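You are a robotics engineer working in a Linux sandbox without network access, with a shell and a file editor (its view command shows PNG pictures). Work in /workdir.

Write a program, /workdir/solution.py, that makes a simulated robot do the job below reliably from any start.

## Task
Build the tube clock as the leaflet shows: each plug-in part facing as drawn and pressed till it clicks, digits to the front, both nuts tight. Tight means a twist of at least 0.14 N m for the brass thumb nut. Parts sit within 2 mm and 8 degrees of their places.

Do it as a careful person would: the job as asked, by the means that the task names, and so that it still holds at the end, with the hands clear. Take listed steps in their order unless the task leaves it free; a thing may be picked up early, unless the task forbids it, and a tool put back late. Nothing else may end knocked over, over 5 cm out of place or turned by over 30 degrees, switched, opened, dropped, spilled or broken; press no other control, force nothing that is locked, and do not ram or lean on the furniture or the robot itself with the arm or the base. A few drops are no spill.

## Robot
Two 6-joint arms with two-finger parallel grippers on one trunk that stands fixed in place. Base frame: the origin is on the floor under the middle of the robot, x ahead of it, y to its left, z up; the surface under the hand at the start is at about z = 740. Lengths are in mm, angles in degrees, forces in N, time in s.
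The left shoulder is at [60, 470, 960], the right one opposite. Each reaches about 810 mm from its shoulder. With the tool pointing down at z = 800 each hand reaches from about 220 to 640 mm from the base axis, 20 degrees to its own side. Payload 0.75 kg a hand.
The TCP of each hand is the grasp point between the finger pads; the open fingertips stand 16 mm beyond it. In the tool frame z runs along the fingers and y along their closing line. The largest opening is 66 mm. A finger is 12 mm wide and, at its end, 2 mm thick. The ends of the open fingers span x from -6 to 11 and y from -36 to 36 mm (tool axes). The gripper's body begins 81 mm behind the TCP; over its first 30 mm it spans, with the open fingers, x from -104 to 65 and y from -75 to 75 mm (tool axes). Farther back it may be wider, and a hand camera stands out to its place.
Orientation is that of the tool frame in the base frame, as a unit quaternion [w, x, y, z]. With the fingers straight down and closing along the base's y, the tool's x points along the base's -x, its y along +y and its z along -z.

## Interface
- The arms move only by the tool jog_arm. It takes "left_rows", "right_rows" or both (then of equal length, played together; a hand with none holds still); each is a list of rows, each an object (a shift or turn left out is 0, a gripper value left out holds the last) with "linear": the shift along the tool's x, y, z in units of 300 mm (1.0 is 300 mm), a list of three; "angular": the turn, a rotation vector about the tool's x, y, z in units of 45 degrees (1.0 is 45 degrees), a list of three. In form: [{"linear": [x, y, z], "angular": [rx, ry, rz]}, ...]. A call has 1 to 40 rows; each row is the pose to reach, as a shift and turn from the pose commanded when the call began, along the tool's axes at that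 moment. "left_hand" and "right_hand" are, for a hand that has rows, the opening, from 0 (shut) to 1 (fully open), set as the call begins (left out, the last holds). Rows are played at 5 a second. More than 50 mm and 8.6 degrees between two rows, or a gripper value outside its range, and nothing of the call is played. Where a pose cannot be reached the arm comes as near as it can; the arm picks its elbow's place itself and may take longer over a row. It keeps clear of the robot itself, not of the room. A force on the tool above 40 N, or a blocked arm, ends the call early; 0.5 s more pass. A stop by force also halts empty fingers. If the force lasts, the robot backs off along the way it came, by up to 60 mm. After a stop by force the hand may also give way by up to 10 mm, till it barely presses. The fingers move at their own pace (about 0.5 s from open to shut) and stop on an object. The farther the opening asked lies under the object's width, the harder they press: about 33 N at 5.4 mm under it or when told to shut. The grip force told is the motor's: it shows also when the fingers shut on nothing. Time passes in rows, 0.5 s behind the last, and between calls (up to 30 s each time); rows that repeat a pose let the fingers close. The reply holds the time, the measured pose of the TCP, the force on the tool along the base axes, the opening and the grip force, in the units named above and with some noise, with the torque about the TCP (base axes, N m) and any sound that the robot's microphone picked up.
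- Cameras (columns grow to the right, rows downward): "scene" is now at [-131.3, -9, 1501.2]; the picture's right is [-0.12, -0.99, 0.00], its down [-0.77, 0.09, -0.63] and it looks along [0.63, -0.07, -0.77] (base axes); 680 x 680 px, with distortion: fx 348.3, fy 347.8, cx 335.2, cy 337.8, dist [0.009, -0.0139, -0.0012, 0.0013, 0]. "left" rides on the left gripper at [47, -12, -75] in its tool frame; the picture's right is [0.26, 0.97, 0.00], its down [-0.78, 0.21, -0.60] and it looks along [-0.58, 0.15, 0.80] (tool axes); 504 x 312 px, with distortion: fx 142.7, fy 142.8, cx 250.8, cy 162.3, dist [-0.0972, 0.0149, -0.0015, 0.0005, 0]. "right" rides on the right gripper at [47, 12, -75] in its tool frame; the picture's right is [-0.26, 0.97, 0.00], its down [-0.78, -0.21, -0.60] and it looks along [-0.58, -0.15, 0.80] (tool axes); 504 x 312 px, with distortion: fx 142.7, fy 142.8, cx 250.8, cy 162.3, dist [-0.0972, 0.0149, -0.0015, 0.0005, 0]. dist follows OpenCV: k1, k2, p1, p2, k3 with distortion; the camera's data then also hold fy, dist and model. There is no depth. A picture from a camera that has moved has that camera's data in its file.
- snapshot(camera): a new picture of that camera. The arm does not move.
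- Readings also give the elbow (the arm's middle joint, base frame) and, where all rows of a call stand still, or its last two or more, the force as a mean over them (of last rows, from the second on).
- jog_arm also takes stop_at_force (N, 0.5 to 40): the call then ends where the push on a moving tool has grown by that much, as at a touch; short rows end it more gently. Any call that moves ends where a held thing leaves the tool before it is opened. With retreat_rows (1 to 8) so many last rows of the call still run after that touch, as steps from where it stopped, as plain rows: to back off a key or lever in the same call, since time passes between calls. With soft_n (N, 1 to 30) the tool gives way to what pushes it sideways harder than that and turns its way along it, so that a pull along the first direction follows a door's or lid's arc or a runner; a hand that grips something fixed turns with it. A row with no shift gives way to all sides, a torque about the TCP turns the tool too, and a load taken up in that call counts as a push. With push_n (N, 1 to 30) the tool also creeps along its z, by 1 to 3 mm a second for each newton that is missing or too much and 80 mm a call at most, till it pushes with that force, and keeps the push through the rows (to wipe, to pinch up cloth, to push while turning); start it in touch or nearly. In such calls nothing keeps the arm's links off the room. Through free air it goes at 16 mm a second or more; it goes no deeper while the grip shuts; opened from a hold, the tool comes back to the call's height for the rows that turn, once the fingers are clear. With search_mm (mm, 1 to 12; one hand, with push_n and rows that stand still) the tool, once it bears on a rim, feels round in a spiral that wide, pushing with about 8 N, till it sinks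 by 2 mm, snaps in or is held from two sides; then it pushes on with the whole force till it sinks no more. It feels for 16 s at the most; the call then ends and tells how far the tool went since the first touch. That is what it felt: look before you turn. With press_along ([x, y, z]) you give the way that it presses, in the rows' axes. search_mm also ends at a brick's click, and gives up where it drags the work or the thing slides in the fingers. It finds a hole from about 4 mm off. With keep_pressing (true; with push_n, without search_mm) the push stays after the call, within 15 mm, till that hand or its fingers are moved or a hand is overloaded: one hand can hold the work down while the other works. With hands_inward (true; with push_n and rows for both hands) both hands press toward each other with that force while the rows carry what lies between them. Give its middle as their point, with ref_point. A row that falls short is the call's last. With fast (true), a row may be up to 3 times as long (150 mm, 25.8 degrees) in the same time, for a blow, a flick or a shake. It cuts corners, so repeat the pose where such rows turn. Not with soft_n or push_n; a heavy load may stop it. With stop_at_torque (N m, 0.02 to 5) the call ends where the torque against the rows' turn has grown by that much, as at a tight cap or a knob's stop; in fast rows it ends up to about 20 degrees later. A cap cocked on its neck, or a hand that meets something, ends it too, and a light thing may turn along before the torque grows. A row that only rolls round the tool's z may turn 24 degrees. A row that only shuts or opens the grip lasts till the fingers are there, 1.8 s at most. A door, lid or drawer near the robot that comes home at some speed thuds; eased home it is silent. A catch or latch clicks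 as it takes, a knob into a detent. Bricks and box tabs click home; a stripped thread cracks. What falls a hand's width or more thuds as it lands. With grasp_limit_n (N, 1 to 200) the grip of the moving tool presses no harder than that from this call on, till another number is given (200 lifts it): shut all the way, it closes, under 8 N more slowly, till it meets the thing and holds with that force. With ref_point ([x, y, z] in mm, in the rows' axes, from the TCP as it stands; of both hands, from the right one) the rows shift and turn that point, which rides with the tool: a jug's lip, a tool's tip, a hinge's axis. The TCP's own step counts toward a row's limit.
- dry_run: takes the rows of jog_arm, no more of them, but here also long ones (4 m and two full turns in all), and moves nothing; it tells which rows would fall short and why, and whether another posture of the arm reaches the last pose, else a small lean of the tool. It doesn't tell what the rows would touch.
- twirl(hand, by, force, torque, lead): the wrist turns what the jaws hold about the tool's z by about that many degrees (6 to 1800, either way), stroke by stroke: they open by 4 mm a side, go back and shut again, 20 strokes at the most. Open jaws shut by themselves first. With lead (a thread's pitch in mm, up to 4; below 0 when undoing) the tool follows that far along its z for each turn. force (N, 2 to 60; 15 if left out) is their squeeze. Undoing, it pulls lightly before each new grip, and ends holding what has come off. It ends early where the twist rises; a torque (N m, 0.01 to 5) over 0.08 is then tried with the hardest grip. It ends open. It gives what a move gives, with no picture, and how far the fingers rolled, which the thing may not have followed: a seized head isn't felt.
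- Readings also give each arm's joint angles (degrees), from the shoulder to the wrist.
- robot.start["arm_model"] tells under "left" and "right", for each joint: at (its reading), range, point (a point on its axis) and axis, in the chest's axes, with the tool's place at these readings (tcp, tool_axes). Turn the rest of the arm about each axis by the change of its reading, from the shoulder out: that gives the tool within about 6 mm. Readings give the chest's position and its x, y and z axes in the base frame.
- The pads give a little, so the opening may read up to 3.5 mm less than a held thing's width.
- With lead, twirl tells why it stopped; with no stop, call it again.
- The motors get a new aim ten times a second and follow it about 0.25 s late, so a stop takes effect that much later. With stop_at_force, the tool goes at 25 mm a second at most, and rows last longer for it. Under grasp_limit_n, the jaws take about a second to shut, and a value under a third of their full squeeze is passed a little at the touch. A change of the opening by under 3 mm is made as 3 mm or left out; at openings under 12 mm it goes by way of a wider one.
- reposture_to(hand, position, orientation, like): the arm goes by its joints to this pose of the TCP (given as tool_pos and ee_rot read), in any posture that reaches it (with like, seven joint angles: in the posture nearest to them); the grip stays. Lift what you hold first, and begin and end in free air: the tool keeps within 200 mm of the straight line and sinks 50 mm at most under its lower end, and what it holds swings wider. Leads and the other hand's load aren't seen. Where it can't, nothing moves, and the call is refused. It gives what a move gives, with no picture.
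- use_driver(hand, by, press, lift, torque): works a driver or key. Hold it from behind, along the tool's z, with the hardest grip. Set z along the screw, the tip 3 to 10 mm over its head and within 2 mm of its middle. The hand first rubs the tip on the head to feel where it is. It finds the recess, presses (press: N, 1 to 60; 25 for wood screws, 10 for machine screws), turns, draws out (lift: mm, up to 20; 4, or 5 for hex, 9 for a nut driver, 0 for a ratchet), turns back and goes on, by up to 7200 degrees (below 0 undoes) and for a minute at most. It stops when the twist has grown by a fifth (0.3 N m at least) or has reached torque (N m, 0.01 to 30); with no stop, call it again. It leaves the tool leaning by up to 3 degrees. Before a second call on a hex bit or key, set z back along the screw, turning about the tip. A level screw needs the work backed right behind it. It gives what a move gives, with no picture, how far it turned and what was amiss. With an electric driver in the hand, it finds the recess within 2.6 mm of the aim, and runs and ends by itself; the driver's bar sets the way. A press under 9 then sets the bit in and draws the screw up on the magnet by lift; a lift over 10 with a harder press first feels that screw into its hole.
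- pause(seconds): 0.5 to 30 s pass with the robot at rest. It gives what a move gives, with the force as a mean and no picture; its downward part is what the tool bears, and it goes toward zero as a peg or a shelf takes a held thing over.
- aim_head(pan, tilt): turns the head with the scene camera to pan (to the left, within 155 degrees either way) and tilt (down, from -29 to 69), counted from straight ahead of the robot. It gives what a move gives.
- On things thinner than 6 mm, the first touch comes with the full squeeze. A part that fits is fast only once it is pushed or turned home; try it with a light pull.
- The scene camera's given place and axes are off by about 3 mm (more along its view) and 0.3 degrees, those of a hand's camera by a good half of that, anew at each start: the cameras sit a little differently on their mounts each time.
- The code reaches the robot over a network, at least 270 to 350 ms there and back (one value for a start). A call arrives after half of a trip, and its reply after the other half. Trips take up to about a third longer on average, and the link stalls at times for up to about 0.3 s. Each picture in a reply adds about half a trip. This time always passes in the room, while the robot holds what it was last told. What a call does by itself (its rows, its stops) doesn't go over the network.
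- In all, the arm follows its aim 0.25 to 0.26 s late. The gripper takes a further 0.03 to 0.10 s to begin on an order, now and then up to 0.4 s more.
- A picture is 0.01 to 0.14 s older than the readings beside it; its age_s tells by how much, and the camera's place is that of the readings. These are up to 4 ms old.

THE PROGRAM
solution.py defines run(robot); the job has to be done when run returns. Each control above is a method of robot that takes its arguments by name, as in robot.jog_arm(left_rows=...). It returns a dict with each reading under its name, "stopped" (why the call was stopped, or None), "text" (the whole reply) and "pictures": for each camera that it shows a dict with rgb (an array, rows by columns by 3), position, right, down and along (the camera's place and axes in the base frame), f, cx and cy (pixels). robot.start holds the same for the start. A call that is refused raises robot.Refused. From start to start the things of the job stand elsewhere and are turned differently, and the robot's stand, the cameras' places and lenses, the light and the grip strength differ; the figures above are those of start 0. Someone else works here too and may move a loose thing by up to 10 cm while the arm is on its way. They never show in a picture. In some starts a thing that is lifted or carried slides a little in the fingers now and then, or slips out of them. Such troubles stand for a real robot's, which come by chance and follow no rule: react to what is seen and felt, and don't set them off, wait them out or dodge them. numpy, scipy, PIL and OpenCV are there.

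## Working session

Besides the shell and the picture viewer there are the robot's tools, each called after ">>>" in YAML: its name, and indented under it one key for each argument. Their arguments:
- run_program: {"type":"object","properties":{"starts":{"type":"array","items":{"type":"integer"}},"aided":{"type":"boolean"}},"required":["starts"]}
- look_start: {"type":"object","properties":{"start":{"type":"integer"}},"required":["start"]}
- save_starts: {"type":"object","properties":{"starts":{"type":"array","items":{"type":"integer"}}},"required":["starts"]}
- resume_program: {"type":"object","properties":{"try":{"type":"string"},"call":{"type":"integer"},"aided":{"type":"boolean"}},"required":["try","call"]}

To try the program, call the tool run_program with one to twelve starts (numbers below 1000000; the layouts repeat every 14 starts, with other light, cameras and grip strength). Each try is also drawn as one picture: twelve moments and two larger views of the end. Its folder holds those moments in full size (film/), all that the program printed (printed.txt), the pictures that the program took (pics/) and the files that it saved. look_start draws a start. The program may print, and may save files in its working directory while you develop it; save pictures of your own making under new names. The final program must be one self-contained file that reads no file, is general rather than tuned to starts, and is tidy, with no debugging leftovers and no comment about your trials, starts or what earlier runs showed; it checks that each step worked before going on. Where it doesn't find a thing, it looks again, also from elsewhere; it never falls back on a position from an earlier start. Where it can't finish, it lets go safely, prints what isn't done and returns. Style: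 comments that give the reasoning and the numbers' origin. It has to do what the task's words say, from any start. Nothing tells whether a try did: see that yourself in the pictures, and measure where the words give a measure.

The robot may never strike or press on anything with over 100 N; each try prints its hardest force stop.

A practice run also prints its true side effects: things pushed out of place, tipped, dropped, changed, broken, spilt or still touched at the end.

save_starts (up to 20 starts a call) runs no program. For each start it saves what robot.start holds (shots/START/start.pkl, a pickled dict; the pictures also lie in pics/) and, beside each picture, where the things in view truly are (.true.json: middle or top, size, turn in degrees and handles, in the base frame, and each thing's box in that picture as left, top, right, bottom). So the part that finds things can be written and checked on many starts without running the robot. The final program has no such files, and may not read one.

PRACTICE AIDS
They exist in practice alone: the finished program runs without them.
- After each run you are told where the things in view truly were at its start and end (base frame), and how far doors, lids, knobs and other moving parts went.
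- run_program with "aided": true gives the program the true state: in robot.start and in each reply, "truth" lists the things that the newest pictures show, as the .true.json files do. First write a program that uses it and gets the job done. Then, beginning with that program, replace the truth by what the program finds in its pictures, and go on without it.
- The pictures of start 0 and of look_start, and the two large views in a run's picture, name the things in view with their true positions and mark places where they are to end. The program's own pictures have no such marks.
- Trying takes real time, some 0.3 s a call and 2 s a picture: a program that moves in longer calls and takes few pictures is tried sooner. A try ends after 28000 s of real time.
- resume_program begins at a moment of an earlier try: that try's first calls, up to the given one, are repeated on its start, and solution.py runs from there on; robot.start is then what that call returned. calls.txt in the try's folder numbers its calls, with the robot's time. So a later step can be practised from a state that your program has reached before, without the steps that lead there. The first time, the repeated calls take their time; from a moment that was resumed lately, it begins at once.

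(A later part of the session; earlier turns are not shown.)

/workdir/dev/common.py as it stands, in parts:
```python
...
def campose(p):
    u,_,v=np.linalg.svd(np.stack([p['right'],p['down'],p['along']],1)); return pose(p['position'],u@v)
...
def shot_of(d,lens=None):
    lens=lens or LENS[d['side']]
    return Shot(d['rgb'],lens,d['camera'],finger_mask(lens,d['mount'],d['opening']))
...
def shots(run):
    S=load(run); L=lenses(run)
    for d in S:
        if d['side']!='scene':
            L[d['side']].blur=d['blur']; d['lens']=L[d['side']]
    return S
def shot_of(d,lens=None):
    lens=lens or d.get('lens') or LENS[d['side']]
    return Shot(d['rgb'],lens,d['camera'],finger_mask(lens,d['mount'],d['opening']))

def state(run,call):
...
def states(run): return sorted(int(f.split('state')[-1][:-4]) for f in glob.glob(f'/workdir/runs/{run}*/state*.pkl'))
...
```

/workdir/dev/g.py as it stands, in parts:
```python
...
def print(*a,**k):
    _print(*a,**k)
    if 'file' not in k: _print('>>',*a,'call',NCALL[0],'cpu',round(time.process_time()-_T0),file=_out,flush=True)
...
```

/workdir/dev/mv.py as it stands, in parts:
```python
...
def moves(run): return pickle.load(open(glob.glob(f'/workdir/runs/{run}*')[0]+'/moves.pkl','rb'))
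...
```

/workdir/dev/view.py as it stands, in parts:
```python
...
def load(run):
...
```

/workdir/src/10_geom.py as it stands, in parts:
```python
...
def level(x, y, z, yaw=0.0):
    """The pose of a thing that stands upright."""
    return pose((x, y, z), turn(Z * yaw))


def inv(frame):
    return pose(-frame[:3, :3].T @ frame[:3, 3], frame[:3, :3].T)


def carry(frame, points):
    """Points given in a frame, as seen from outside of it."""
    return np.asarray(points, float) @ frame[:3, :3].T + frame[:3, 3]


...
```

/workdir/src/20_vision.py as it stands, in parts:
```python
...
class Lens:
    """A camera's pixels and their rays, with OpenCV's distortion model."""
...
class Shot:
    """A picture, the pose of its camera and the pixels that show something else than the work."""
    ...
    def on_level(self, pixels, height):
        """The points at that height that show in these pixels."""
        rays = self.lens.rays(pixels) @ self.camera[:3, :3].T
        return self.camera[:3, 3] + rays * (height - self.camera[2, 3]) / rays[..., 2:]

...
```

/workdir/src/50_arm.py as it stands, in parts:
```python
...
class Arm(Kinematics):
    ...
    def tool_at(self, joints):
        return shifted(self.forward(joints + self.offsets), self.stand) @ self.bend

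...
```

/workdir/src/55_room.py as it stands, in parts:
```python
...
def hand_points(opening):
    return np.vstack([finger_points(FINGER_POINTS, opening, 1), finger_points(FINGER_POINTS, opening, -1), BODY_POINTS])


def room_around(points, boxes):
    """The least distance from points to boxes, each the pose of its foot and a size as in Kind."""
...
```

>>> run_program:
  starts: [15,16,17,19]
  aided: true

```text
start 15: the program ran to its end; ended at 2599 s after 1085 calls; force stops 0; side effects: none; picture: runs/051_start15/film.png
truly, at the start (base frame, mm): clock base middle [426.0, -153.0, 764.0], turned 174.0 degrees; gold cover plate middle [624.0, 43.0, 753.0], turned -94.0 degrees; black sleeve middle [566.0, -166.0, 749.0], turned 168.0 degrees; black sleeve middle [315.0, -241.0, 749.0], turned -10.0 degrees; controller chip middle [606.0, -303.0, 744.0], turned 158.0 degrees; red power module middle [535.0, -29.0, 748.0], turned 82.0 degrees; blue timer module middle [738.0, -293.0, 746.0], turned 67.0 degrees; round buzzer middle [463.0, -72.0, 746.0], turned -28.0 degrees; brass thumb nut middle [582.0, -234.0, 746.0], turned 48.0 degrees; brass thumb nut middle [655.0, -287.0, 746.0], turned 168.0 degrees; digit tube middle [412.0, 138.0, 778.0], turned -70.0 degrees; digit tube middle [422.0, 93.0, 778.0], turned -92.0 degrees; digit tube middle [432.0, 48.0, 778.0], turned -53.0 degrees; digit tube middle [463.0, 149.0, 778.0], turned -83.0 degrees; digit tube middle [473.0, 104.0, 778.0], turned -66.0 degrees; digit tube middle [483.0, 59.0, 778.0], turned -106.0 degrees
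truly, at the end (base frame, mm): clock base middle [302.0, -13.0, 764.0], turned -98.0 degrees; gold cover plate middle [303.0, -12.0, 778.0], turned -98.0 degrees; black sleeve middle [293.0, -109.0, 767.0], turned 13.0 degrees; brass thumb nut middle [293.0, -109.0, 786.0], turned 47.0 degrees; brass thumb nut middle [319.0, 83.0, 786.0], turned -166.0 degrees; digit tube middle [287.0, -24.0, 791.0], turned -97.0 degrees; digit tube middle [290.0, 2.0, 791.0], turned -98.0 degrees; digit tube middle [295.0, 37.0, 791.0], turned -97.0 degrees; digit tube middle [298.0, 63.0, 791.0], turned -98.0 degrees; digit tube middle [282.0, -58.0, 791.0], turned -97.0 degrees; digit tube middle [279.0, -84.0, 791.0], turned -97.0 degrees; key switch middle [483.0, -451.0, 748.0], turned -81.0 degrees; key switch middle [483.0, -503.0, 748.0], turned -97.0 degrees; key switch middle [483.0, -555.0, 748.0], turned -86.0 degrees; green solder spool middle [542.0, 390.0, 754.0], turned -75.0 degrees; key switch middle [545.0, -451.0, 748.0], turned -100.0 degrees
truly, parts that move: brown shipping carton right bottom flap turns from 90 (shut) to 0 (open) degrees: -0 at the start, -0 to -0 on the way, -0 at the end; brown shipping carton back bottom flap turns from 90 (shut) to 0 (open) degrees: 0 at the start, 0 to 0 on the way, 0 at the end
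chip: in place
red module: in place
blue module: in place
buzzer: in place
sleeve: in place
sleeve: in place
plate: in place
nut: in place
nut: in place
nut: tight at 0.2 N m
nut: tight at 0.2 N m
tube: in place
tube: in place
tube: in place
tube: in place
tube: in place
tube: in place
Trouble: the base is not where it was.
Trouble: the base is not where it was.
Trouble: the base is not where it was.
tube: 2 degrees from the front
tube: 2 degrees from the front
tube: 0 degrees from the front
tube: 3 degrees from the front
Trouble: the base is not where it was.
Trouble: the base is not where it was.
Trouble: the base is not where it was.
Not done: turning a tube to the front, turning a tube to the front.

start 16: the program ran to its end; ended at 2578 s after 1059 calls; force stops 0; side effects: none; picture: runs/051_start16/film.png
truly, at the start (base frame, mm): clock base middle [379.0, 91.0, 764.0], turned 174.0 degrees; gold cover plate middle [632.0, 31.0, 753.0], turned -77.0 degrees; black sleeve middle [499.0, -94.0, 749.0], turned 99.0 degrees; black sleeve middle [668.0, -220.0, 749.0], turned 145.0 degrees; controller chip middle [476.0, -176.0, 744.0], turned 81.0 degrees; red power module middle [540.0, -108.0, 748.0], turned 18.0 degrees; blue timer module middle [285.0, -76.0, 746.0], turned -132.0 degrees; brass thumb nut middle [530.0, -187.0, 746.0], turned 118.0 degrees; brass thumb nut middle [618.0, -185.0, 746.0], turned -106.0 degrees; digit tube middle [526.0, 293.0, 778.0], turned -45.0 degrees; digit tube middle [554.0, 256.0, 778.0], turned -67.0 degrees; digit tube middle [581.0, 219.0, 778.0], turned -28.0 degrees; digit tube middle [568.0, 324.0, 778.0], turned -58.0 degrees; digit tube middle [595.0, 287.0, 778.0], turned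 -41.0 degrees; digit tube middle [623.0, 250.0, 778.0], turned -81.0 degrees; tube rack middle [574.0, 271.0, 748.0], turned -53.0 degrees
truly, at the end (base frame, mm): clock base middle [296.0, -20.0, 764.0], turned -94.0 degrees; gold cover plate middle [296.0, -20.0, 778.0], turned -93.0 degrees; black sleeve middle [294.0, -117.0, 767.0], turned 157.0 degrees; brass thumb nut middle [294.0, -117.0, 786.0], turned 122.0 degrees; brass thumb nut middle [306.0, 77.0, 786.0], turned -87.0 degrees; digit tube middle [283.0, -6.0, 791.0], turned -93.0 degrees; digit tube middle [281.0, -32.0, 791.0], turned -93.0 degrees; digit tube middle [287.0, 55.0, 791.0], turned -94.0 degrees; digit tube middle [285.0, 29.0, 791.0], turned -94.0 degrees; digit tube middle [279.0, -67.0, 791.0], turned -94.0 degrees; digit tube middle [278.0, -93.0, 791.0], turned -93.0 degrees; key switch middle [483.0, -455.0, 748.0], turned -86.0 degrees; key switch middle [483.0, -403.0, 748.0], turned -97.0 degrees; key switch middle [483.0, -351.0, 748.0], turned -81.0 degrees; green solder spool middle [542.0, 490.0, 754.0], turned -75.0 degrees; key switch middle [545.0, -455.0, 748.0], turned -93.0 degrees
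chip: in place
red module: in place
blue module: in place
buzzer: in place
sleeve: in place
sleeve: in place
plate: in place
nut: in place
nut: in place
nut: tight at 0.2 N m
nut: tight at 0.2 N m
tube: in place
tube: in place
tube: in place
tube: in place
tube: in place
tube: in place
Trouble: the base is not where it was.
tube: 0 degrees from the front
Trouble: the base is not where it was.
Trouble: the base is not where it was.
Trouble: the base is not where it was.
tube: 0 degrees from the front
tube: 1 degrees from the front
Trouble: the base is not where it was.
Trouble: the base is not where it was.
Trouble: the base is not where it was.
Trouble: the base is not where it was.
Trouble: the base is not where it was.
Trouble: the base is not where it was.
Not done: turning a tube to the front, turning a tube to the front, turning a tube to the front.

start 17: the program ran to its end; ended at 2456 s after 1068 calls; force stops 0; side effects: none; picture: runs/051_start17/film.png
truly, at the start (base frame, mm): clock base middle [342.0, 34.0, 764.0], turned -97.0 degrees; gold cover plate middle [581.0, -183.0, 753.0], turned -87.0 degrees; black sleeve middle [531.0, -321.0, 749.0], turned -61.0 degrees; black sleeve middle [402.0, -107.0, 749.0], turned -158.0 degrees; controller chip middle [601.0, -464.0, 744.0], turned -64.0 degrees; red power module middle [513.0, -164.0, 748.0], turned 82.0 degrees; blue timer module middle [401.0, -186.0, 746.0], turned -144.0 degrees; brass thumb nut middle [591.0, -337.0, 746.0], turned -116.0 degrees; brass thumb nut middle [668.0, -280.0, 746.0], turned -100.0 degrees; digit tube middle [472.0, 145.0, 778.0], turned -83.0 degrees; digit tube middle [471.0, 99.0, 778.0], turned -105.0 degrees; digit tube middle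 [470.0, 53.0, 778.0], turned -66.0 degrees; digit tube middle [524.0, 144.0, 778.0], turned -96.0 degrees; digit tube middle [523.0, 98.0, 778.0], turned -79.0 degrees; digit tube middle [522.0, 52.0, 778.0], turned -119.0 degrees; cover rest middle [581.0, -183.0, 746.0], turned -89.0 degrees
truly, at the end (base frame, mm): clock base middle [342.0, 37.0, 764.0], turned -101.0 degrees; gold cover plate middle [342.0, 37.0, 778.0], turned -101.0 degrees; black sleeve middle [365.0, 132.0, 767.0], turned -47.0 degrees; black sleeve middle [328.0, -59.0, 767.0], turned -143.0 degrees; brass thumb nut middle [328.0, -59.0, 786.0], turned -87.0 degrees; brass thumb nut middle [365.0, 131.0, 786.0], turned -58.0 degrees; digit tube middle [331.0, 52.0, 791.0], turned -102.0 degrees; digit tube middle [319.0, -8.0, 791.0], turned -98.0 degrees; digit tube middle [315.0, -33.0, 791.0], turned -101.0 degrees; digit tube middle [338.0, 87.0, 791.0], turned -102.0 degrees; digit tube middle [326.0, 27.0, 791.0], turned -101.0 degrees; digit tube middle [343.0, 112.0, 791.0], turned -101.0 degrees; key switch middle [483.0, -501.0, 748.0], turned -81.0 degrees; key switch middle [483.0, -553.0, 748.0], turned -97.0 degrees; key switch middle [483.0, -605.0, 748.0], turned -86.0 degrees; green solder spool middle [542.0, 340.0, 754.0], turned -75.0 degrees
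chip: in place
red module: in place
blue module: in place
buzzer: in place
sleeve: in place
Trouble: the sleeve does not go into its place.
sleeve: in place
plate: in place
nut: in place
nut: in place
nut: tight at 0.2 N m
nut: tight at 0.2 N m
tube: in place
tube: in place
tube: in place
tube: in place
tube: in place
tube: in place
tube: 0 degrees from the front
tube: 1 degrees from the front
tube: 0 degrees from the front
tube: 2 degrees from the front
tube: 0 degrees from the front
tube: 0 degrees from the front
The clock is built.

start 19: the program ran to its end; ended at 2773 s after 1144 calls; force stops 0; side effects: none; picture: runs/051_start19/film.png
truly, at the start (base frame, mm): clock base middle [381.0, -23.0, 764.0], turned -128.0 degrees; gold cover plate middle [590.0, -56.0, 753.0], turned -125.0 degrees; black sleeve middle [598.0, -293.0, 749.0], turned 41.0 degrees; black sleeve middle [364.0, -167.0, 749.0], turned 25.0 degrees; controller chip middle [604.0, -338.0, 744.0], turned -71.0 degrees; red power module middle [290.0, -180.0, 748.0], turned -41.0 degrees; blue timer module middle [423.0, -166.0, 746.0], turned 158.0 degrees; round buzzer middle [415.0, -336.0, 746.0], turned 66.0 degrees; brass thumb nut middle [512.0, -305.0, 746.0], turned -75.0 degrees; brass thumb nut middle [554.0, -211.0, 746.0], turned -55.0 degrees; digit tube middle [548.0, 200.0, 778.0], turned -71.0 degrees; digit tube middle [557.0, 155.0, 778.0], turned -93.0 degrees; digit tube middle [566.0, 110.0, 778.0], turned -54.0 degrees; digit tube middle [600.0, 210.0, 778.0], turned -84.0 degrees; digit tube middle [608.0, 165.0, 778.0], turned -67.0 degrees; digit tube middle [617.0, 119.0, 778.0], turned -107.0 degrees
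truly, at the end (base frame, mm): clock base middle [292.0, -14.0, 764.0], turned -97.0 degrees; gold cover plate middle [292.0, -14.0, 778.0], turned -97.0 degrees; black sleeve middle [284.0, -110.0, 767.0], turned 48.0 degrees; brass thumb nut middle [284.0, -110.0, 786.0], turned -57.0 degrees; brass thumb nut middle [308.0, 82.0, 786.0], turned -43.0 degrees; digit tube middle [280.0, 1.0, 791.0], turned -98.0 degrees; digit tube middle [276.0, -25.0, 791.0], turned -98.0 degrees; digit tube middle [272.0, -60.0, 791.0], turned -83.0 degrees; digit tube middle [269.0, -85.0, 791.0], turned -98.0 degrees; digit tube middle [284.0, 36.0, 791.0], turned -95.0 degrees; digit tube middle [287.0, 61.0, 791.0], turned -97.0 degrees; key switch middle [483.0, -451.0, 748.0], turned -81.0 degrees; key switch middle [483.0, -503.0, 748.0], turned -97.0 degrees; key switch middle [483.0, -555.0, 748.0], turned -86.0 degrees; key switch middle [545.0, -451.0, 748.0], turned -100.0 degrees; green solder spool middle [542.0, 390.0, 754.0], turned -75.0 degrees
truly, parts that move: brown shipping carton right bottom flap turns from 90 (shut) to 0 (open) degrees: -0 at the start, -0 to -0 on the way, -0 at the end; brown shipping carton back bottom flap turns from 90 (shut) to 0 (open) degrees: 0 at the start, 0 to 0 on the way, 0 at the end; brown shipping carton back wall turns from 90 (shut) to 0 (open) degrees: 178 at the start, 178 to 178 on the way, 178 at the end
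chip: in place
red module: in place
blue module: in place
buzzer: in place
sleeve: in place
sleeve: in place
Trouble: the base is not where it was.
plate: in place
nut: in place
nut: in place
nut: tight at 0.2 N m
nut: tight at 0.2 N m
tube: in place
tube: in place
tube: in place
tube: in place
tube: in place
tube: in place
Trouble: the base is not where it was.
Trouble: the base is not where it was.
Trouble: the base is not where it was.
Trouble: the base is not where it was.
Trouble: the base is not where it was.
Trouble: the base is not where it was.
Trouble: the base is not where it was.
Trouble: the base is not where it was.
Trouble: the base is not where it was.
Trouble: the base is not where it was.
Trouble: the base is not where it was.
Trouble: the base is not where it was.
Not done: turning a tube to the front, turning a tube to the front, turning a tube to the front, turning a tube to the front, turning a tube to the front, turning a tube to the front.
```

```bash
cd /workdir; grep -n "== align" runs/051_start19/out.txt | head -1; awk '/== align/{f=1} f' runs/051_start19/out.txt | cut -c1-200 | head -30; echo; awk '/== align/{f=1} f' runs/051_start15/out.txt | cut -c1-200 | grep -v "^== recover\|line" | head -50; cat dev/common.py; cat dev/show.py
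```

```text
304:== align call 1046
== align call 1046
>> Trouble: the base is not where it was. call 1050 cpu 177
== recover call 1050 last shot #173 last scores 0.80 0.78 0.11 -0.76
 line 2498, in finish  line 2481, in build  line 2452, in align_tube  line 1845, in see_facing  line 1736, in see_base
survey #174 base err [3.9 0.9 0.0] -0.2  rack 
== align call 1054
>> Trouble: the base is not where it was. call 1058 cpu 180
== recover call 1058 last shot #175 last scores 0.79 0.90 0.27 0.04
 line 2498, in finish  line 2481, in build  line 2452, in align_tube  line 1845, in see_facing  line 1736, in see_base
survey #176 base err [3.9 0.9 0.0] -0.2  rack 
== align call 1062
>> Trouble: the base is not where it was. call 1066 cpu 183
== recover call 1066 last shot #177 last scores 0.79 0.91 0.22 -0.39
 line 2498, in finish  line 2481, in build  line 2452, in align_tube  line 1845, in see_facing  line 1736, in see_base
survey #178 base err [3.8 0.9 0.0] -0.2  rack 
== align call 1070
>> Trouble: the base is not where it was. call 1074 cpu 186
== recover call 1074 last shot #179 last scores 0.79 0.90 0.16 0.23
 line 2498, in finish  line 2481, in build  line 2452, in align_tube  line 1845, in see_facing  line 1736, in see_base
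survey #180 base err [3.8 0.9 0.0] -0.2  rack 
== align call 1078
>> Trouble: the base is not where it was. call 1082 cpu 189
== recover call 1082 last shot #181 last scores 0.79 0.91 -0.03 0.22
 line 2498, in finish  line 2481, in build  line 2452, in align_tube  line 1845, in see_facing  line 1736, in see_base
survey #182 base err [3.8 0.9 0.0] -0.2  rack 
== align call 1086
   base #183 0.36 0.35 moved [2.8 -0.1 2.5 0.0] err [6.6 0.9 2.5] -0.1
>> Trouble: the base is not where it was. call 1093 cpu 194
== recover call 1093 last shot #184 last scores 0.36 0.36 0.06 0.41
 line 2498, in finish  line 2481, in build  line 2452, in align_tube  line 1845, in see_facing  line 1736, in see_base

== align call 998
   base #164 0.69 0.75 moved [-4.7 0.3 -0.3 -0.3] err [-4.9 1.0 -0.1] 0.3
>> Trouble: the base is not where it was. call 1006 cpu 164
survey #166 base err [-1.4 1.5 0.0] 0.1  rack 
== align call 1010
   base #167 0.64 0.74 moved [-3.1 0.6 -1.1 0.2] err [-4.1 1.9 -1.1] 0.2
>> Trouble: the base is not where it was. call 1017 cpu 169
survey #169 base err [-1.4 1.5 0.0] 0.1  rack 
== align call 1021
   base #170 0.64 0.73 moved [-3.1 0.4 0.4 0.0] err [-4.2 1.8 0.4] 0.1
>> Trouble: the base is not where it was. call 1028 cpu 175
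survey #172 base err [-1.5 1.4 0.0] 0.1  rack 
== align call 1032
  facing #173 1 views 1.5 true err [-2.1 1.5 0.2] 0.3
>> tube: 2 degrees from the front call 1036 cpu 177
== align call 1036
  facing #174 1 views 1.5 true err [-2.4 1.5 -0.5] -0.5
>> tube: 2 degrees from the front call 1040 cpu 178
== align call 1040
  facing #175 1 views 0.0 true err [-1.9 0.9 -0.2] 0.3
>> tube: 0 degrees from the front call 1044 cpu 179
== align call 1044
  facing #179 4 views 3.0 true err [-1.4 0.8 -0.5] -0.3
>> tube: 3 degrees from the front call 1058 cpu 186
== align call 1058
>> Trouble: the base is not where it was. call 1065 cpu 188
survey #182 base err [-1.5 1.5 0.0] 0.1  rack 
== align call 1069
>> Trouble: the base is not where it was. call 1073 cpu 192
survey #184 base err [-1.5 1.5 0.0] 0.1  rack 
== align call 1077
>> Trouble: the base is not where it was. call 1081 cpu 196
survey #186 base err [-1.5 1.5 0.0] 0.1  rack 
>> Not done: turning a tube to the front, turning a tube to the front. call 1085 cpu 197
import sys; sys.path.insert(0,'/workdir/dev')
from view import *
import glob,json,os
from scipy.spatial.transform import Rotation
for _f in sorted(glob.glob('/workdir/src/[0-9]*.py')): exec(compile(open(_f).read(),_f,'exec'))
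np.set_printoptions(suppress=True,precision=2,linewidth=200)
def q2R(q): return Rotation.from_quat([q[1],q[2],q[3],q[0]]).as_matrix()
def campose(p):
    u,_,v=np.linalg.svd(np.stack([p['right'],p['down'],p['along']],1)); return pose(p['position'],u@v)
def start(i): return pickle.load(open(f'/workdir/shots/{i}/start.pkl','rb'))
_S3=start(3); LENS={s:Lens(_S3['pictures'][s]) for s in ('left','right')}
def shot_of(d,lens=None):
    lens=lens or LENS[d['side']]
    return Shot(d['rgb'],lens,d['camera'],finger_mask(lens,d['mount'],d['opening']))
def crop(sh,p,r,size=240):
    c=sh.pixels(np.array(p,float)); k=size/(2*r*143/norm(np.array(p)-sh.camera[:3,3]))
    return cv2.warpAffine(sh.image,np.array([[k,0,size/2-k*c[0]],[0,k,size/2-k*c[1]]]),(size,size),flags=cv2.INTER_CUBIC)

def lenses(run):
    d=glob.glob(f'/workdir/runs/{run}*')[0]; L=pickle.load(open(d+'/lenses.pkl','rb')); out={}
    for k,v in L.items():
        if 'rgb' in v: out[k]=Lens(v)
        else: out[k]=Lens.__new__(Lens); out[k].__dict__.update(v)
    return out
def shots(run):
    S=load(run); L=lenses(run)
    for d in S:
        if d['side']!='scene':
            L[d['side']].blur=d['blur']; d['lens']=L[d['side']]
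    return S
def shot_of(d,lens=None):
    lens=lens or d.get('lens') or LENS[d['side']]
    return Shot(d['rgb'],lens,d['camera'],finger_mask(lens,d['mount'],d['opening']))

def state(run,call):
    d=glob.glob(f'/workdir/runs/{run}*')[0]; L=lenses(run); G=globals()
    class U(pickle.Unpickler):
        def find_class(self,m,n): return G[n] if m=='sol' else super().find_class(m,n)
        def persistent_load(self,i):
            if i[0]=='kind': return LIES[i[1]][i[2]] if len(i)>2 and i[2] else KINDS[i[1]]
            if i[0]=='robot': return None
            L[i[1]].blur=i[2]; return L[i[1]]
    return U(open(f'{d}/state{call}.pkl','rb')).load()
def states(run): return sorted(int(f.split('state')[-1][:-4]) for f in glob.glob(f'/workdir/runs/{run}*/state*.pkl'))
NAMES={'base':'clock base','plate':'gold cover plate','rack':'tube rack','chip':'controller chip','red module':'red power module','blue module':'blue timer module','buzzer':'round buzzer','sleeve':'black sleeve','nut':'brass thumb nut','tube':'digit tube'}
def true(d,name): return [t for t in d['truth'] or [] if t['name']==NAMES[name]]
def trio(m,k=3): return [up(m.image,k),up(m.drawn,k),up(128+3*m.error,k)]
from common import *
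# usage: show.py run cols scale idx...   (crop round the fingertips; scale<=1.5 shows whole pictures)
S=load(sys.argv[1]); cols=int(sys.argv[2]); k=float(sys.argv[3]); idx=[int(i) for i in sys.argv[4:]] or [i for i in range(len(S)) if S[i]['side']!='scene']
ims=[]
for i in idx:
    d=S[i]
    if d['side']=='scene' or k<=1.5: ims.append(up(d['rgb'],k)); continue
    c=LENS[d['side']].pixels(carry(inv(d['mount']),np.array([4.,0,18])))
    w,h=170,130; x0,y0=int(c[0]-w/2),int(c[1]-h*.55)
    ims.append(up(d['rgb'][y0:y0+h,x0:x0+w],k))
sheet(ims,cols,'/workdir/v/a.png',[f"{i} {S[i]['tag']}" for i in idx])
```

```bash
cd /workdir/dev; export OMP_NUM_THREADS=1; cat view.py | head -40; python show.py 051_start19 2 1.5 173 175 179 183 184 185
```

```text
import sys; sys.path.insert(0,'/workdir/dev')
import numpy as np, cv2, pickle
from PIL import Image, ImageDraw
def load(run):
    import glob
    d=glob.glob(f'/workdir/runs/{run}*')[0]
    S=pickle.load(open(d+'/log.pkl','rb'))
    if S and 'rgb' not in S[0]:
        import os
        F=sorted([f for f in glob.glob(d+'/pics/*.png') if not os.path.basename(f).startswith('000')],key=lambda f:int(os.path.basename(f).split('_')[0]))
        S=[Lazy(s,file=f) for s,f in zip(S,F[len(F)-len(S):] if len(F)>len(S) else F)]
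    return S
class Lazy(dict):
    def __missing__(self,k):
        if k=='rgb': return np.array(Image.open(self['file']).convert('RGB'))
        raise KeyError(k)
def sheet(ims,cols,fn,labels=None):
    w=max(i.shape[1] for i in ims); h=max(i.shape[0] for i in ims); rows=-(-len(ims)//cols)
    W=np.zeros((rows*h,cols*w,3),np.uint8)
    for k,i in enumerate(ims):
        i=np.ascontiguousarray(np.clip(i,0,255).astype(np.uint8))
        if i.ndim==2: i=np.dstack([i]*3)
        if labels: cv2.putText(i,str(labels[k]),(3,14),0,.45,(255,0,255),1)
        W[k//cols*h:k//cols*h+i.shape[0],k%cols*w:k%cols*w+i.shape[1]]=i
    Image.fromarray(W).save(fn)
def up(im,k): return cv2.resize(im,None,fx=k,fy=k,interpolation=cv2.INTER_CUBIC)
```

View /workdir/v/a.png

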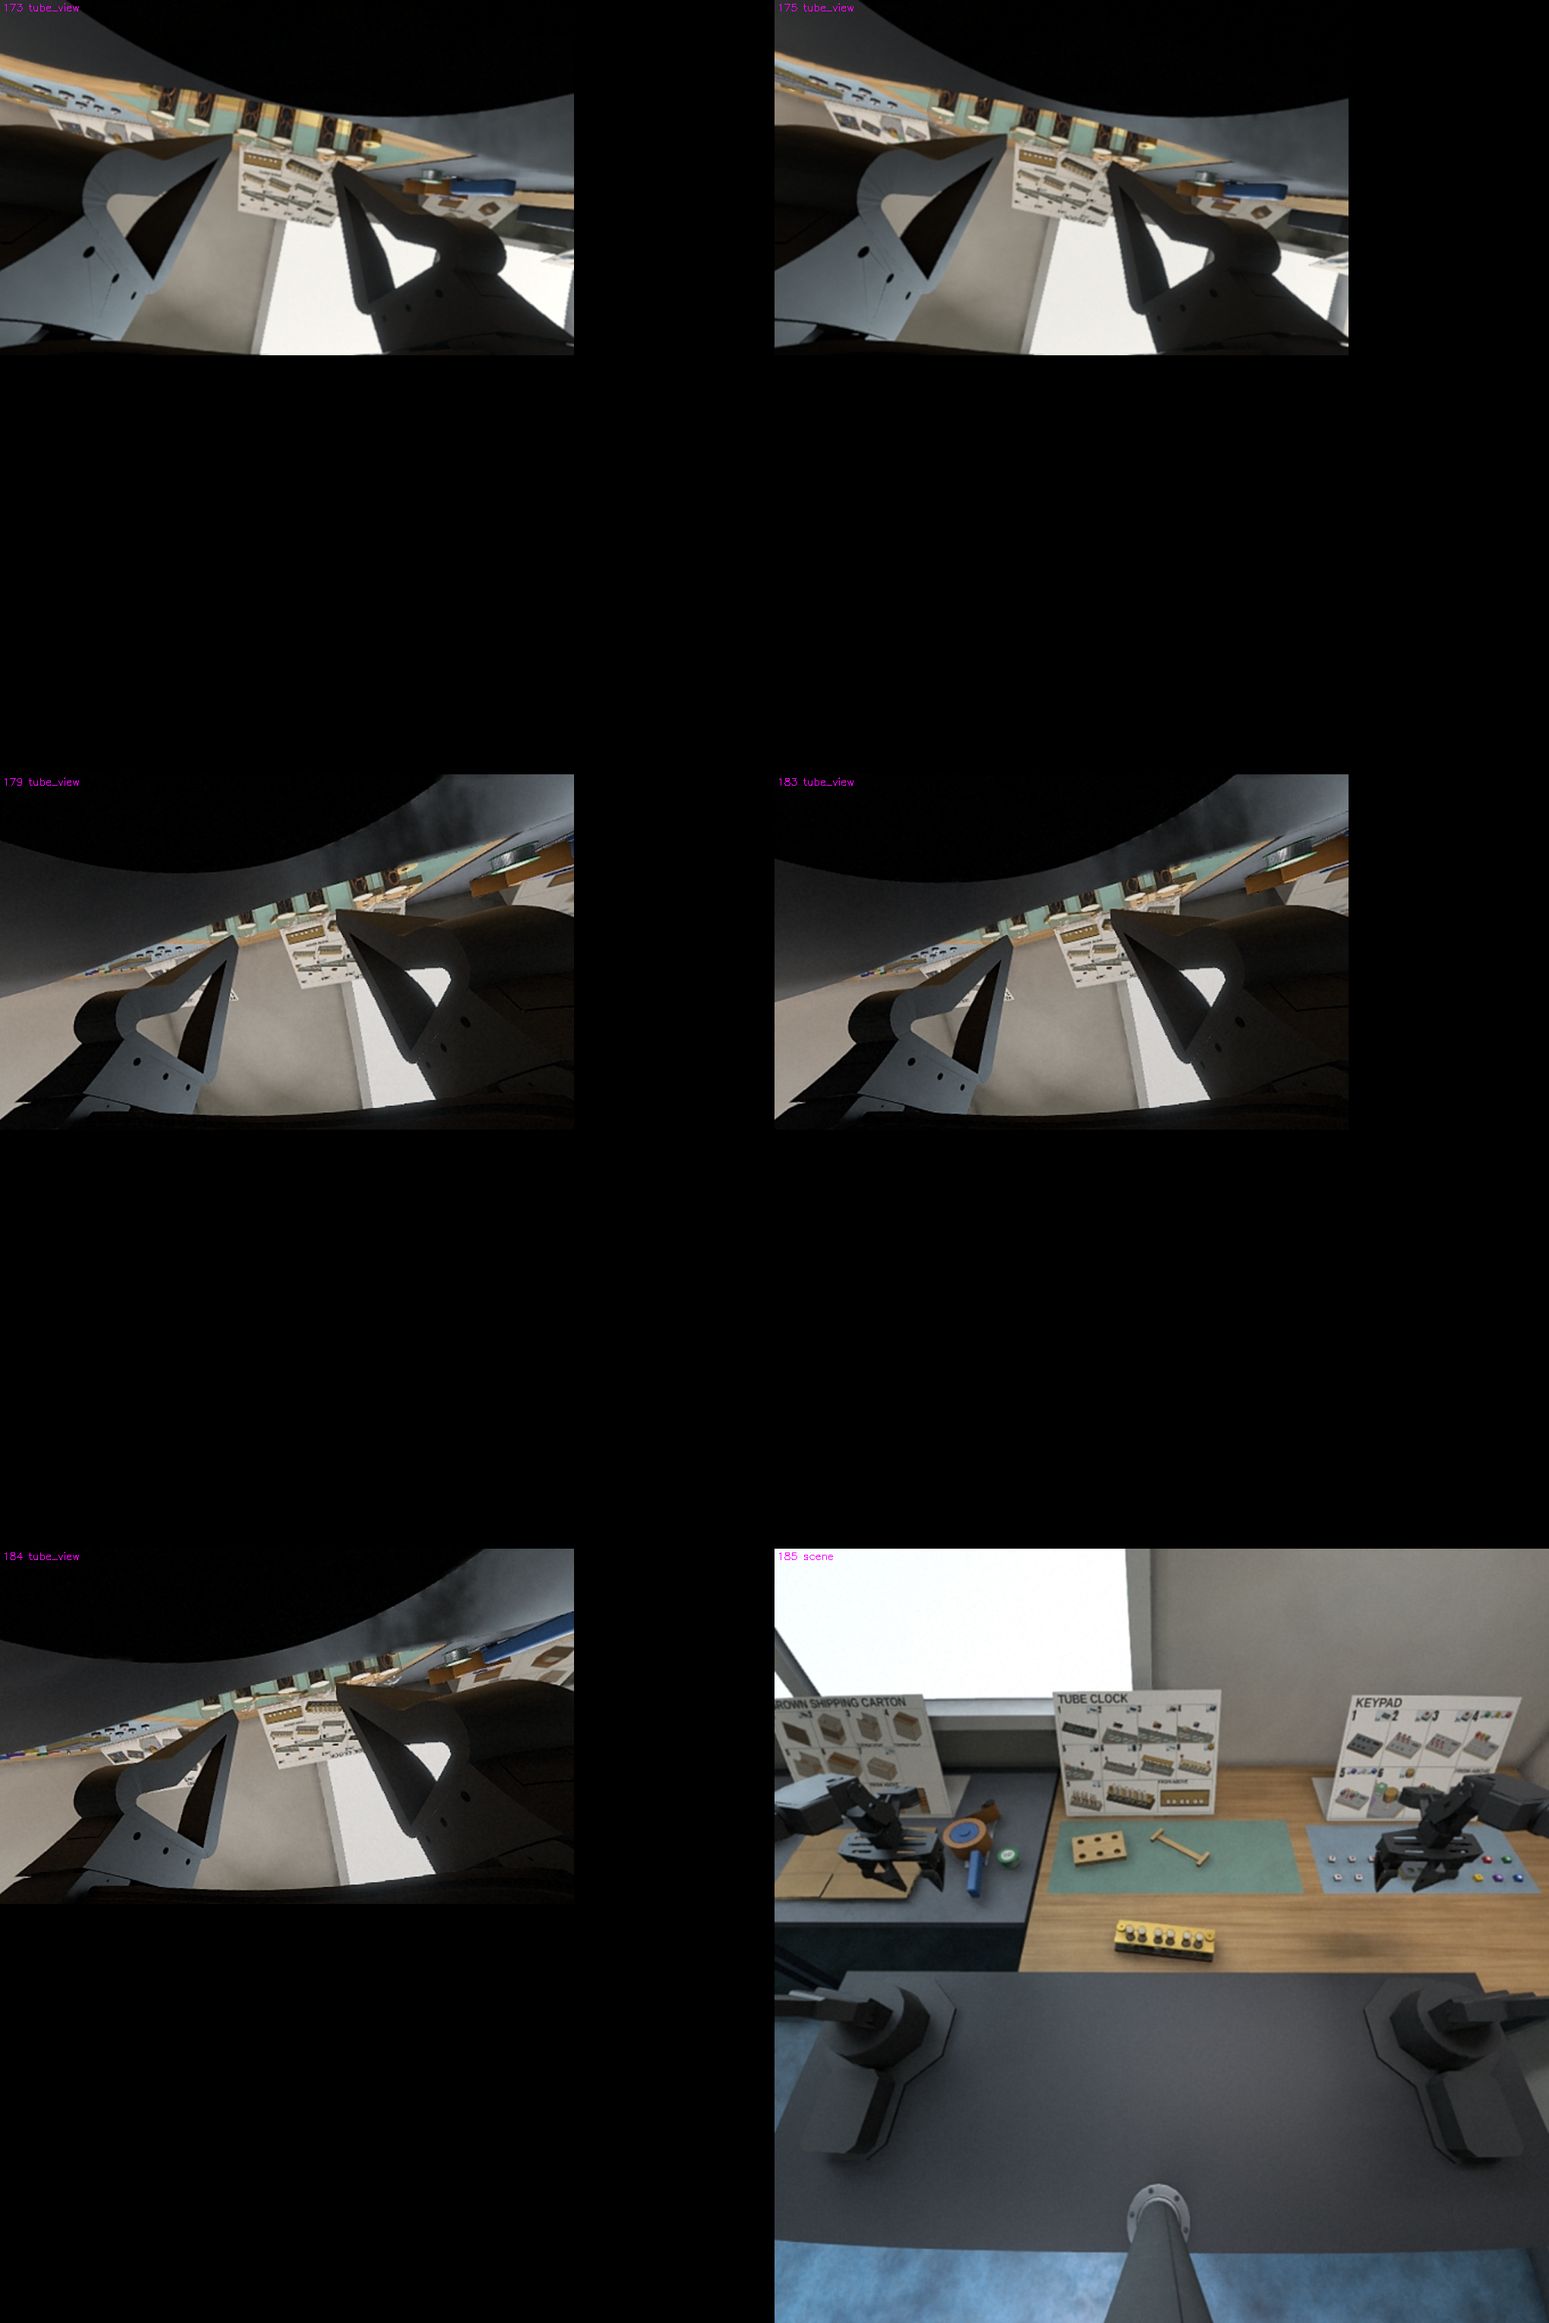

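```bash
cd /workdir/dev; export OMP_NUM_THREADS=1; cat > d1.py <<'EOF'
from common import *
S=shots('051_start19')
for i in (173,175,179,183,184):
    d=S[i]; T=d['camera']@inv(d['mount']); P=carry(T,hand_points(66)); print(i,d['side'],d['camera'][:3,3],T[:3,3],'min x at z<900',P[P[:,2]<900][:,0].min(), P[P[:,0]<200][:,2].min(),d['joints'])
d=S[185]; p=dict(d['picture'],rgb=d['rgb']); L=Lens(p); sh=Shot(d['rgb'],L,campose(p))
for z in (760,780,800,820,840):
    print(z,sh.on_level(np.array([[62,372],[615,373]]),z)[:,:2].ravel())
# deck edge in hand picture
for i,px in ((173,[(150,82),(250,95),(330,113)]),(179,[(100,158),(240,118),(350,84)])):
    sh=shot_of(S[i])
    for z in (760,780,800,820,840): print(i,z,sh.on_level(np.array(px),z)[:,:2].ravel())
for run in ('051_start15','051_start16','051_start17'):
    S=shots(run)
    print(run,[(i,tuple(d['camera'][[0,2],3].round())) for i,d in enumerate(S) if d['tag']=='tube_view' and d['camera'][0,3]<300])
EOF
python d1.py
```

```text
173 left [161.69   7.62 843.29] [251.49   7.73 838.93] min x at z<900 69.6294395515076 821.9915445968903 [ -85.25   37.15   96.77   67.59   61.82 -125.84]
175 left [158.88   5.88 843.16] [248.72   6.41 839.78] min x at z<900 42.15018557234055 821.3815776617557 [ -85.77   37.22   97.02   68.59   62.11 -128.22]
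179 right [150.96   4.24 844.36] [239.92 -20.01 840.18] min x at z<900 57.86818167832925 822.6469456309467 [ 89.65  41.51  88.89 -64.15  71.91 127.61]
183 right [151.81   6.36 843.65] [240.66 -18.37 840.03] min x at z<900 33.62707168942626 821.318591563367 [ 89.67  41.92  88.4  -64.51  72.2  128.32]
184 right [152.5  -20.   843.06] [244.32 -28.28 838.51] min x at z<900 40.42364757708157 821.5613232921495 [ 88.97  36.58  99.32 -71.73  62.35 128.7 ]
760 [ 209.21  669.23  212.76 -676.36]
780 [ 199.7   650.95  203.16 -657.86]
800 [ 190.19  632.66  193.55 -639.36]
820 [ 180.68  614.37  183.94 -620.86]
840 [ 171.17  596.08  174.34 -602.36]
173 760 [ 359.5  -154.63  345.     -5.62  343.64  103.65]
173 780 [ 312.   -115.68  300.99   -2.45  299.95   80.59]
173 800 [264.51 -76.72 256.97   0.73 256.26  57.53]
173 820 [217.01 -37.76 212.96   3.91 212.58  34.47]
173 840 [169.52   1.2  168.94   7.09 168.89  11.41]
179 760 [ 360.05 -436.08  419.79  -73.65  405.66  121.55]
179 780 [ 310.48 -331.69  356.05  -55.18  345.27   93.74]
179 800 [ 260.91 -227.29  292.32  -36.72  284.89   65.92]
179 820 [ 211.33 -122.9   228.58  -18.25  224.5    38.11]
179 840 [161.76 -18.51 164.85   0.21 164.12  10.3 ]
051_start15 [(164, (np.float64(163.0), np.float64(842.0))), (165, (np.float64(153.0), np.float64(844.0))), (167, (np.float64(164.0), np.float64(842.0))), (168, (np.float64(154.0), np.float64(842.0))), (170, (np.float64(163.0), np.float64(844.0))), (171, (np.float64(154.0), np.float64(842.0))), (173, (np.float64(159.0), np.float64(847.0))), (174, (np.float64(158.0), np.float64(845.0))), (175, (np.float64(173.0), np.float64(848.0))), (176, (np.float64(160.0), np.float64(845.0))), (177, (np.float64(159.0), np.float64(843.0))), (178, (np.float64(159.0), np.float64(843.0))), (179, (np.float64(159.0),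 np.float64(843.0))), (180, (np.float64(158.0), np.float64(845.0))), (181, (np.float64(153.0), np.float64(844.0))), (183, (np.float64(154.0), np.float64(845.0))), (185, (np.float64(157.0), np.float64(842.0)))]
051_start16 [(160, (np.float64(162.0), np.float64(845.0))), (162, (np.float64(164.0), np.float64(846.0))), (163, (np.float64(161.0), np.float64(845.0))), (164, (np.float64(157.0), np.float64(847.0))), (166, (np.float64(163.0), np.float64(846.0))), (167, (np.float64(153.0), np.float64(847.0))), (169, (np.float64(159.0), np.float64(845.0))), (171, (np.float64(162.0), np.float64(847.0))), (172, (np.float64(164.0), np.float64(845.0))), (173, (np.float64(161.0), np.float64(847.0))), (174, (np.float64(150.0), np.float64(845.0))), (176, (np.float64(161.0), np.float64(847.0))), (177, (np.float64(158.0), np.float64(845.0))), (179, (np.float64(157.0), np.float64(847.0))), (181, (np.float64(157.0), np.float64(845.0))), (183, (np.float64(159.0), np.float64(847.0))), (184, (np.float64(163.0), np.float64(846.0))), (186, (np.float64(159.0), np.float64(846.0)))]
051_start17 [(161, (np.float64(194.0), np.float64(844.0))), (162, (np.float64(203.0), np.float64(820.0))), (163, (np.float64(198.0), np.float64(841.0))), (164, (np.float64(203.0), np.float64(820.0))), (166, (np.float64(205.0), np.float64(822.0))), (167, (np.float64(210.0), np.float64(823.0))), (168, (np.float64(223.0), np.float64(819.0))), (169, (np.float64(206.0), np.float64(820.0))), (170, (np.float64(216.0), np.float64(820.0)))]
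```

```bash
cd /workdir/dev; export OMP_NUM_THREADS=1; cat > d2.py <<'EOF'
from common import *
DECK=[(level(-126,0,740),(300,620,98))]
for run in ('051_start15','051_start16','051_start17','051_start19'):
    S=shots(run); out={}
    for i,d in enumerate(S):
        if d['side']=='scene': continue
        T=d['camera']@inv(d['mount']); r=room_around(carry(T,hand_points(d['opening'])),DECK)
        if r<25: out.setdefault(d['tag'],[]).append((i,round(r)))
    print(run,{k:v[:8] for k,v in out.items()})
    M=pickle.load(open(f'/workdir/runs/{run}/moves.pkl','rb')); job=state(run,states(run)[-1]); A={a.side:a for a in job.arms}
    R=[(m[1],round(room_around(carry(A[m[0]].tool_at(m[2]),hand_points(m[8])),DECK)),m[9]) for m in M]
    print([r for r in R if r[1]<12][:14])
EOF
python d2.py; cd ..; grep -n "^== tube" runs/051_start19/out.txt | head; awk '/== tube/{f=1} /== align/{f=0} f' runs/051_start19/out.txt | cut -c1-170 | head -90
```

```text
051_start15 {'look_at': [(21, 7)], 'see_both': [(71, 23), (72, 9), (73, 6)], 'see_mounted': [(74, 24)], 'tube_view': [(164, -17), (165, -15), (167, -17), (168, -17), (170, -16), (171, -17), (173, -11), (174, -13)]}
[(62, 7, None), (425, 9, 'plate'), (427, 7, 'plate'), (428, 7, 'plate'), (429, 8, 'plate'), (430, 7, 'plate'), (431, 7, 'plate'), (432, 7, 'plate'), (1001, 2, None), (1004, 2, None), (1012, 6, None), (1015, 7, None), (1023, 10, None), (1026, 6, None)]
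051_start16 {'see_loose': [(9, 4)], 'see_gripped': [(10, 4)], 'look_at': [(18, 7), (25, 11)], 'see_both': [(64, 24), (68, 13), (69, 0), (70, 1)], 'see_mounted': [(71, 7)], 'tube_view': [(160, -16), (162, -15), (163, -15), (164, -14), (166, -15), (167, -14), (169, -16), (171, -12)]}
[(22, 1, None), (24, 1, None), (27, 1, None), (28, 1, None), (29, 1, None), (33, 5, 'blue module'), (72, 7, None), (88, 11, None), (399, 0, 'plate'), (401, 1, 'plate'), (402, 1, 'plate'), (403, 1, 'plate'), (411, 7, None), (953, -4, None)]
051_start17 {'tube_view': [(161, -13), (162, -18), (163, -1), (164, -20), (166, -16), (167, -9), (168, -4), (169, -12)]}
[(1020, -1, None), (1024, -4, None), (1025, -18, None), (1027, 0, None), (1030, 6, None), (1031, -20, None), (1049, -16, None), (1053, 8, None), (1054, -9, None), (1058, -4, None), (1061, 3, None), (1062, -12, None), (1066, -11, None)]
051_start19 {'look_at': [(21, 6)], 'see_loose': [(30, 23)], 'see_gripped': [(31, 3)], 'see_both': [(74, 15)], 'tube_view': [(173, -16), (175, -17), (177, -16), (179, -15), (181, -18), (183, -17), (184, -16), (186, -17)]}
[(60, 6, None), (126, 3, None), (127, 2, None), (128, 3, None), (1056, 3, None), (1064, 2, None), (1072, -2, None), (1080, -2, None), (1088, 9, None), (1091, 4, None), (1099, 6, None), (1107, 0, None), (1115, 5, None), (1123, 10, None)]
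195:== tube call 746
211:== tube call 787
227:== tube call 828
243:== tube call 867
259:== tube call 908
275:== tube call 953
== tube call 746
  face #112 3 views 0.92 err [5.5 -1.3 -0.7] 0.1
  plan tube [553.5 198.7] -70.91 left lean -0 roll -0 w 19.0 to [283.6 -0.6] leeway 13.95 24.92
   loose #113 tube 0.84 moved [0.4 0.3 -0.0] err [5.9 -1.1 -0.7] 0.1
   loose #114 tube 0.81 moved [0.2 -0.0 -0.0] err [6.1 -1.1 -0.7] 0.1
   gripped #115 0.84 moved [0.8 -0.1 0.0 0.0] tip 44.93 err [5.4 -0.7 -0.7] 0.1
  took tube open 17.4 grip 33.1 call 771
   held #116 1.0 err [3.5 1.2 0.9] 0.3
   held #117 1.0 err [4.0 0.8 0.2] 0.6
  land [0.0 0.0] 1 calls depth 4.28 at [-1.5 -0.7]
  lower 6.5 depth 8.52 F [0.6 -2.3 -1.8]
  lower 18.5 depth 15.75 F [-0.7 1.9 1.9]
   press 8.0 F [-0.2 -0.6 6.5] moved [-0.7 1.2 -3.7] z 20.1
   HEARD snap 783
   press 16.0 F [0.0 -0.4 16.9] moved [0.1 0.1 -1.0] z 19.0
>> tube: in place call 787 cpu 141
== tube call 787
  face #121 3 views 0.91 err [4.8 -0.5 -0.6] 0.6
  plan tube [562.8 153.5] -92.4 left lean 10 roll 0 w 19.0 to [282.1 -26.5] leeway 11.87 26.72
   loose #122 tube 0.90 moved [0.0 -0.1 -0.0] err [4.8 -0.6 -0.6] 0.6
   loose #123 tube 0.92 moved [-0.2 0.2 -0.0] err [4.6 -0.4 -0.6] 0.6
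   gripped #124 0.88 moved [-0.0 0.1 -0.0 -0.0] tip 44.44 err [4.8 -0.4 -0.6] 0.6
  took tube open 17.1 grip 32.3 call 809
   held #125 1.0 err [3.2 1.2 0.1] 0.4 tilt 1
   held #126 1.0 err [3.4 1.2 0.1] 0.5
  land [0.0 0.0] 3 calls depth 4.82 at [-0.8 -0.3]
  lower 6.5 depth 5.43 F [-1.8 3.5 -0.2]
  lower 18.5 depth 16.87 F [-1.6 1.7 0.6]
   press 8.0 F [1.0 -3.2 7.1] moved [-0.2 1.4 -3.1] z 19.5
   HEARD snap 824
   press 16.0 F [2.2 -5.8 16.1] moved [0.1 0.5 -1.3] z 18.2
>> tube: in place call 828 cpu 147
== tube call 828
  face #130 3 views 0.91 err [5.0 -0.8 -1.2] -0.7
  plan tube [571.0 108.2] -54.72 left lean 20 roll 0 w 19.0 to [276.1 -59.9] leeway 14.01 27.16
   loose #131 tube 0.94 moved [-0.4 -0.1 -0.0] err [4.6 -0.9 -1.2] -0.7
   loose #132 tube 0.91 moved [0.8 0.0 -0.0] err [5.4 -0.9 -1.2] -0.7
   gripped #133 0.85 moved [0.1 0.0 -0.0 0.0] tip 45.05 err [5.4 -0.8 -1.2] -0.7
  took tube open 17.4 grip 33.1 call 849
   held #134 0.77 moved [-0.5 -0.7 0.8 0.3 -0.5 -0.5] err [2.7 0.8 -0.9] -15.9
   held #135 1.0 err [3.8 -0.1 -0.5] -15.7 tilt 1
  land [0.0 0.0] 2 calls depth 1.8 at [0.6 0.2]
  lower 6.5 depth 7.02 F [1.2 -2.1 -0.7]
  lower 18.5 depth 17.15 F [0.0 -0.1 -1.0]
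   press 8.0 F [1.0 -3.0 6.7] moved [-1.5 2.1 -4.0] z 18.4
   HEARD snap 863
   press 16.0 F [2.0 -3.0 15.5] moved [0.2 0.3 -1.3] z 17.1
>> tube: in place call 867 cpu 153
== tube call 867
  face #139 3 views 0.92 err [5.1 -0.6 -1.0] 0.3
  plan tube [605.1 208.4] -83.65 left lean 10 roll 0 w 19.0 to [272.4 -85.1] leeway 8.63 15.48
   loose #140 tube 0.91 moved [0.9 -0.6 -0.0] err [6.0 -1.2 -1.0] 0.3
   loose #141 tube 0.90 moved [0.1 0.0 -0.0] err [6.1 -1.2 -1.0] 0.3
   gripped #142 0.85 moved [0.3 -0.6 -0.1 -0.0] tip 44.76 err [5.2 -0.8 -1.0] 0.3 tilt 1
  took tube open 17.1 grip 33.1 call 891
   held #143 0.73 moved [1.4 0.4 2.0 -0.2 1.4 0.1] err [3.1 1.7 0.1] -0.3 tilt 1
   held #144 1.0 err [3.2 1.9 0.5] -0.6 tilt 1
  land [0.0 0.0] 2 calls depth 6.25 at [-0.8 -0.5]
  lower 6.5 depth 6.25 F [-2.1 3.8 0.3]
  lower 18.5 depth 15.05 F [-0.5 0.0 2.3]
   press 8.0 F [1.3 -3.1 10.7] moved [-0.5 2.1 -5.2] z 19.2
   HEARD snap 904
   press 16.0 F [-0.9 1.7 16.5] moved [-0.0 0.4 -1.2] z 18.1
>> tube: in place call 908 cpu 159
== tube call 908
  face #148 3 views 0.91 err [4.5 -0.7 -2.4] -0.3
  plan tube [613.5 163.3] -67.27 left lean 20 roll 0 w 19.0 to [288.9 35.7] leeway 12.21 27.98
   loose #149 tube 0.95 moved [0.3 -0.2 -0.0] err [4.7 -1.0 -2.4] -0.3
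   loose #150 tube 0.93 moved [0.9 -0.8 -0.0] err [5.6 -1.7 -2.4] -0.3
   gripped #151 0.82 moved [-0.5 0.3 0.2 -0.0] tip 44.71 err [6.1 -2.1 -2.3] -0.3
  took tube open 17.4 grip 32.8 call 932
   held #152 1.0 err [4.7 -0.3 -0.8] -1.7 tilt 1
   held #153 1.0 err [4.3 0.2 -1.1] -1.5
  land [0.0 0.0] 5 calls depth 4.72 at [-1.5 0.1]
  lower 6.5 depth 6.88 F [-0.8 0.6 -1.6]
  lower 18.5 depth 17.94 F [-0.8 0.6 -0.1]
   press 8.0 F [1.0 -1.3 7.2] moved [-0.7 1.1 -2.1] z 19.5
   HEARD snap 949
   press 16.0 F [2.1 -2.5 14.2] moved [-0.3 0.0 -1.3] z 18.3
>> tube: in place call 953 cpu 164
== tube call 953
  face #157 3 views 0.92 err [5.5 -1.7 -1.2] 0.1
  plan tube [622.5 117.3] -106.94 none
  plan tube [622.5 117.3] -106.94 left lean 30 roll -0 w 19.0 to [554.5 198.4] leeway 11.52 19.78
   loose #158 tube 0.94 moved [-0.0 -0.2 0.0] err [5.4 -1.9 -1.2] 0.1
   loose #159 tube 0.93 moved [-0.1 0.4 -0.0] err [5.3 -1.5 -1.2] 0.1
   gripped #160 0.81 moved [-0.3 -0.0 0.1 0.0] tip 45.71 err [4.5 -1.7 -1.2] 0.1
  took tube open 17.1 grip 33.5 call 976
   held #161 1.0 err [6.1 -0.5 -1.2] 0.4
   held #162 1.0 err [5.3 -0.5 -1.4] 0.4
```

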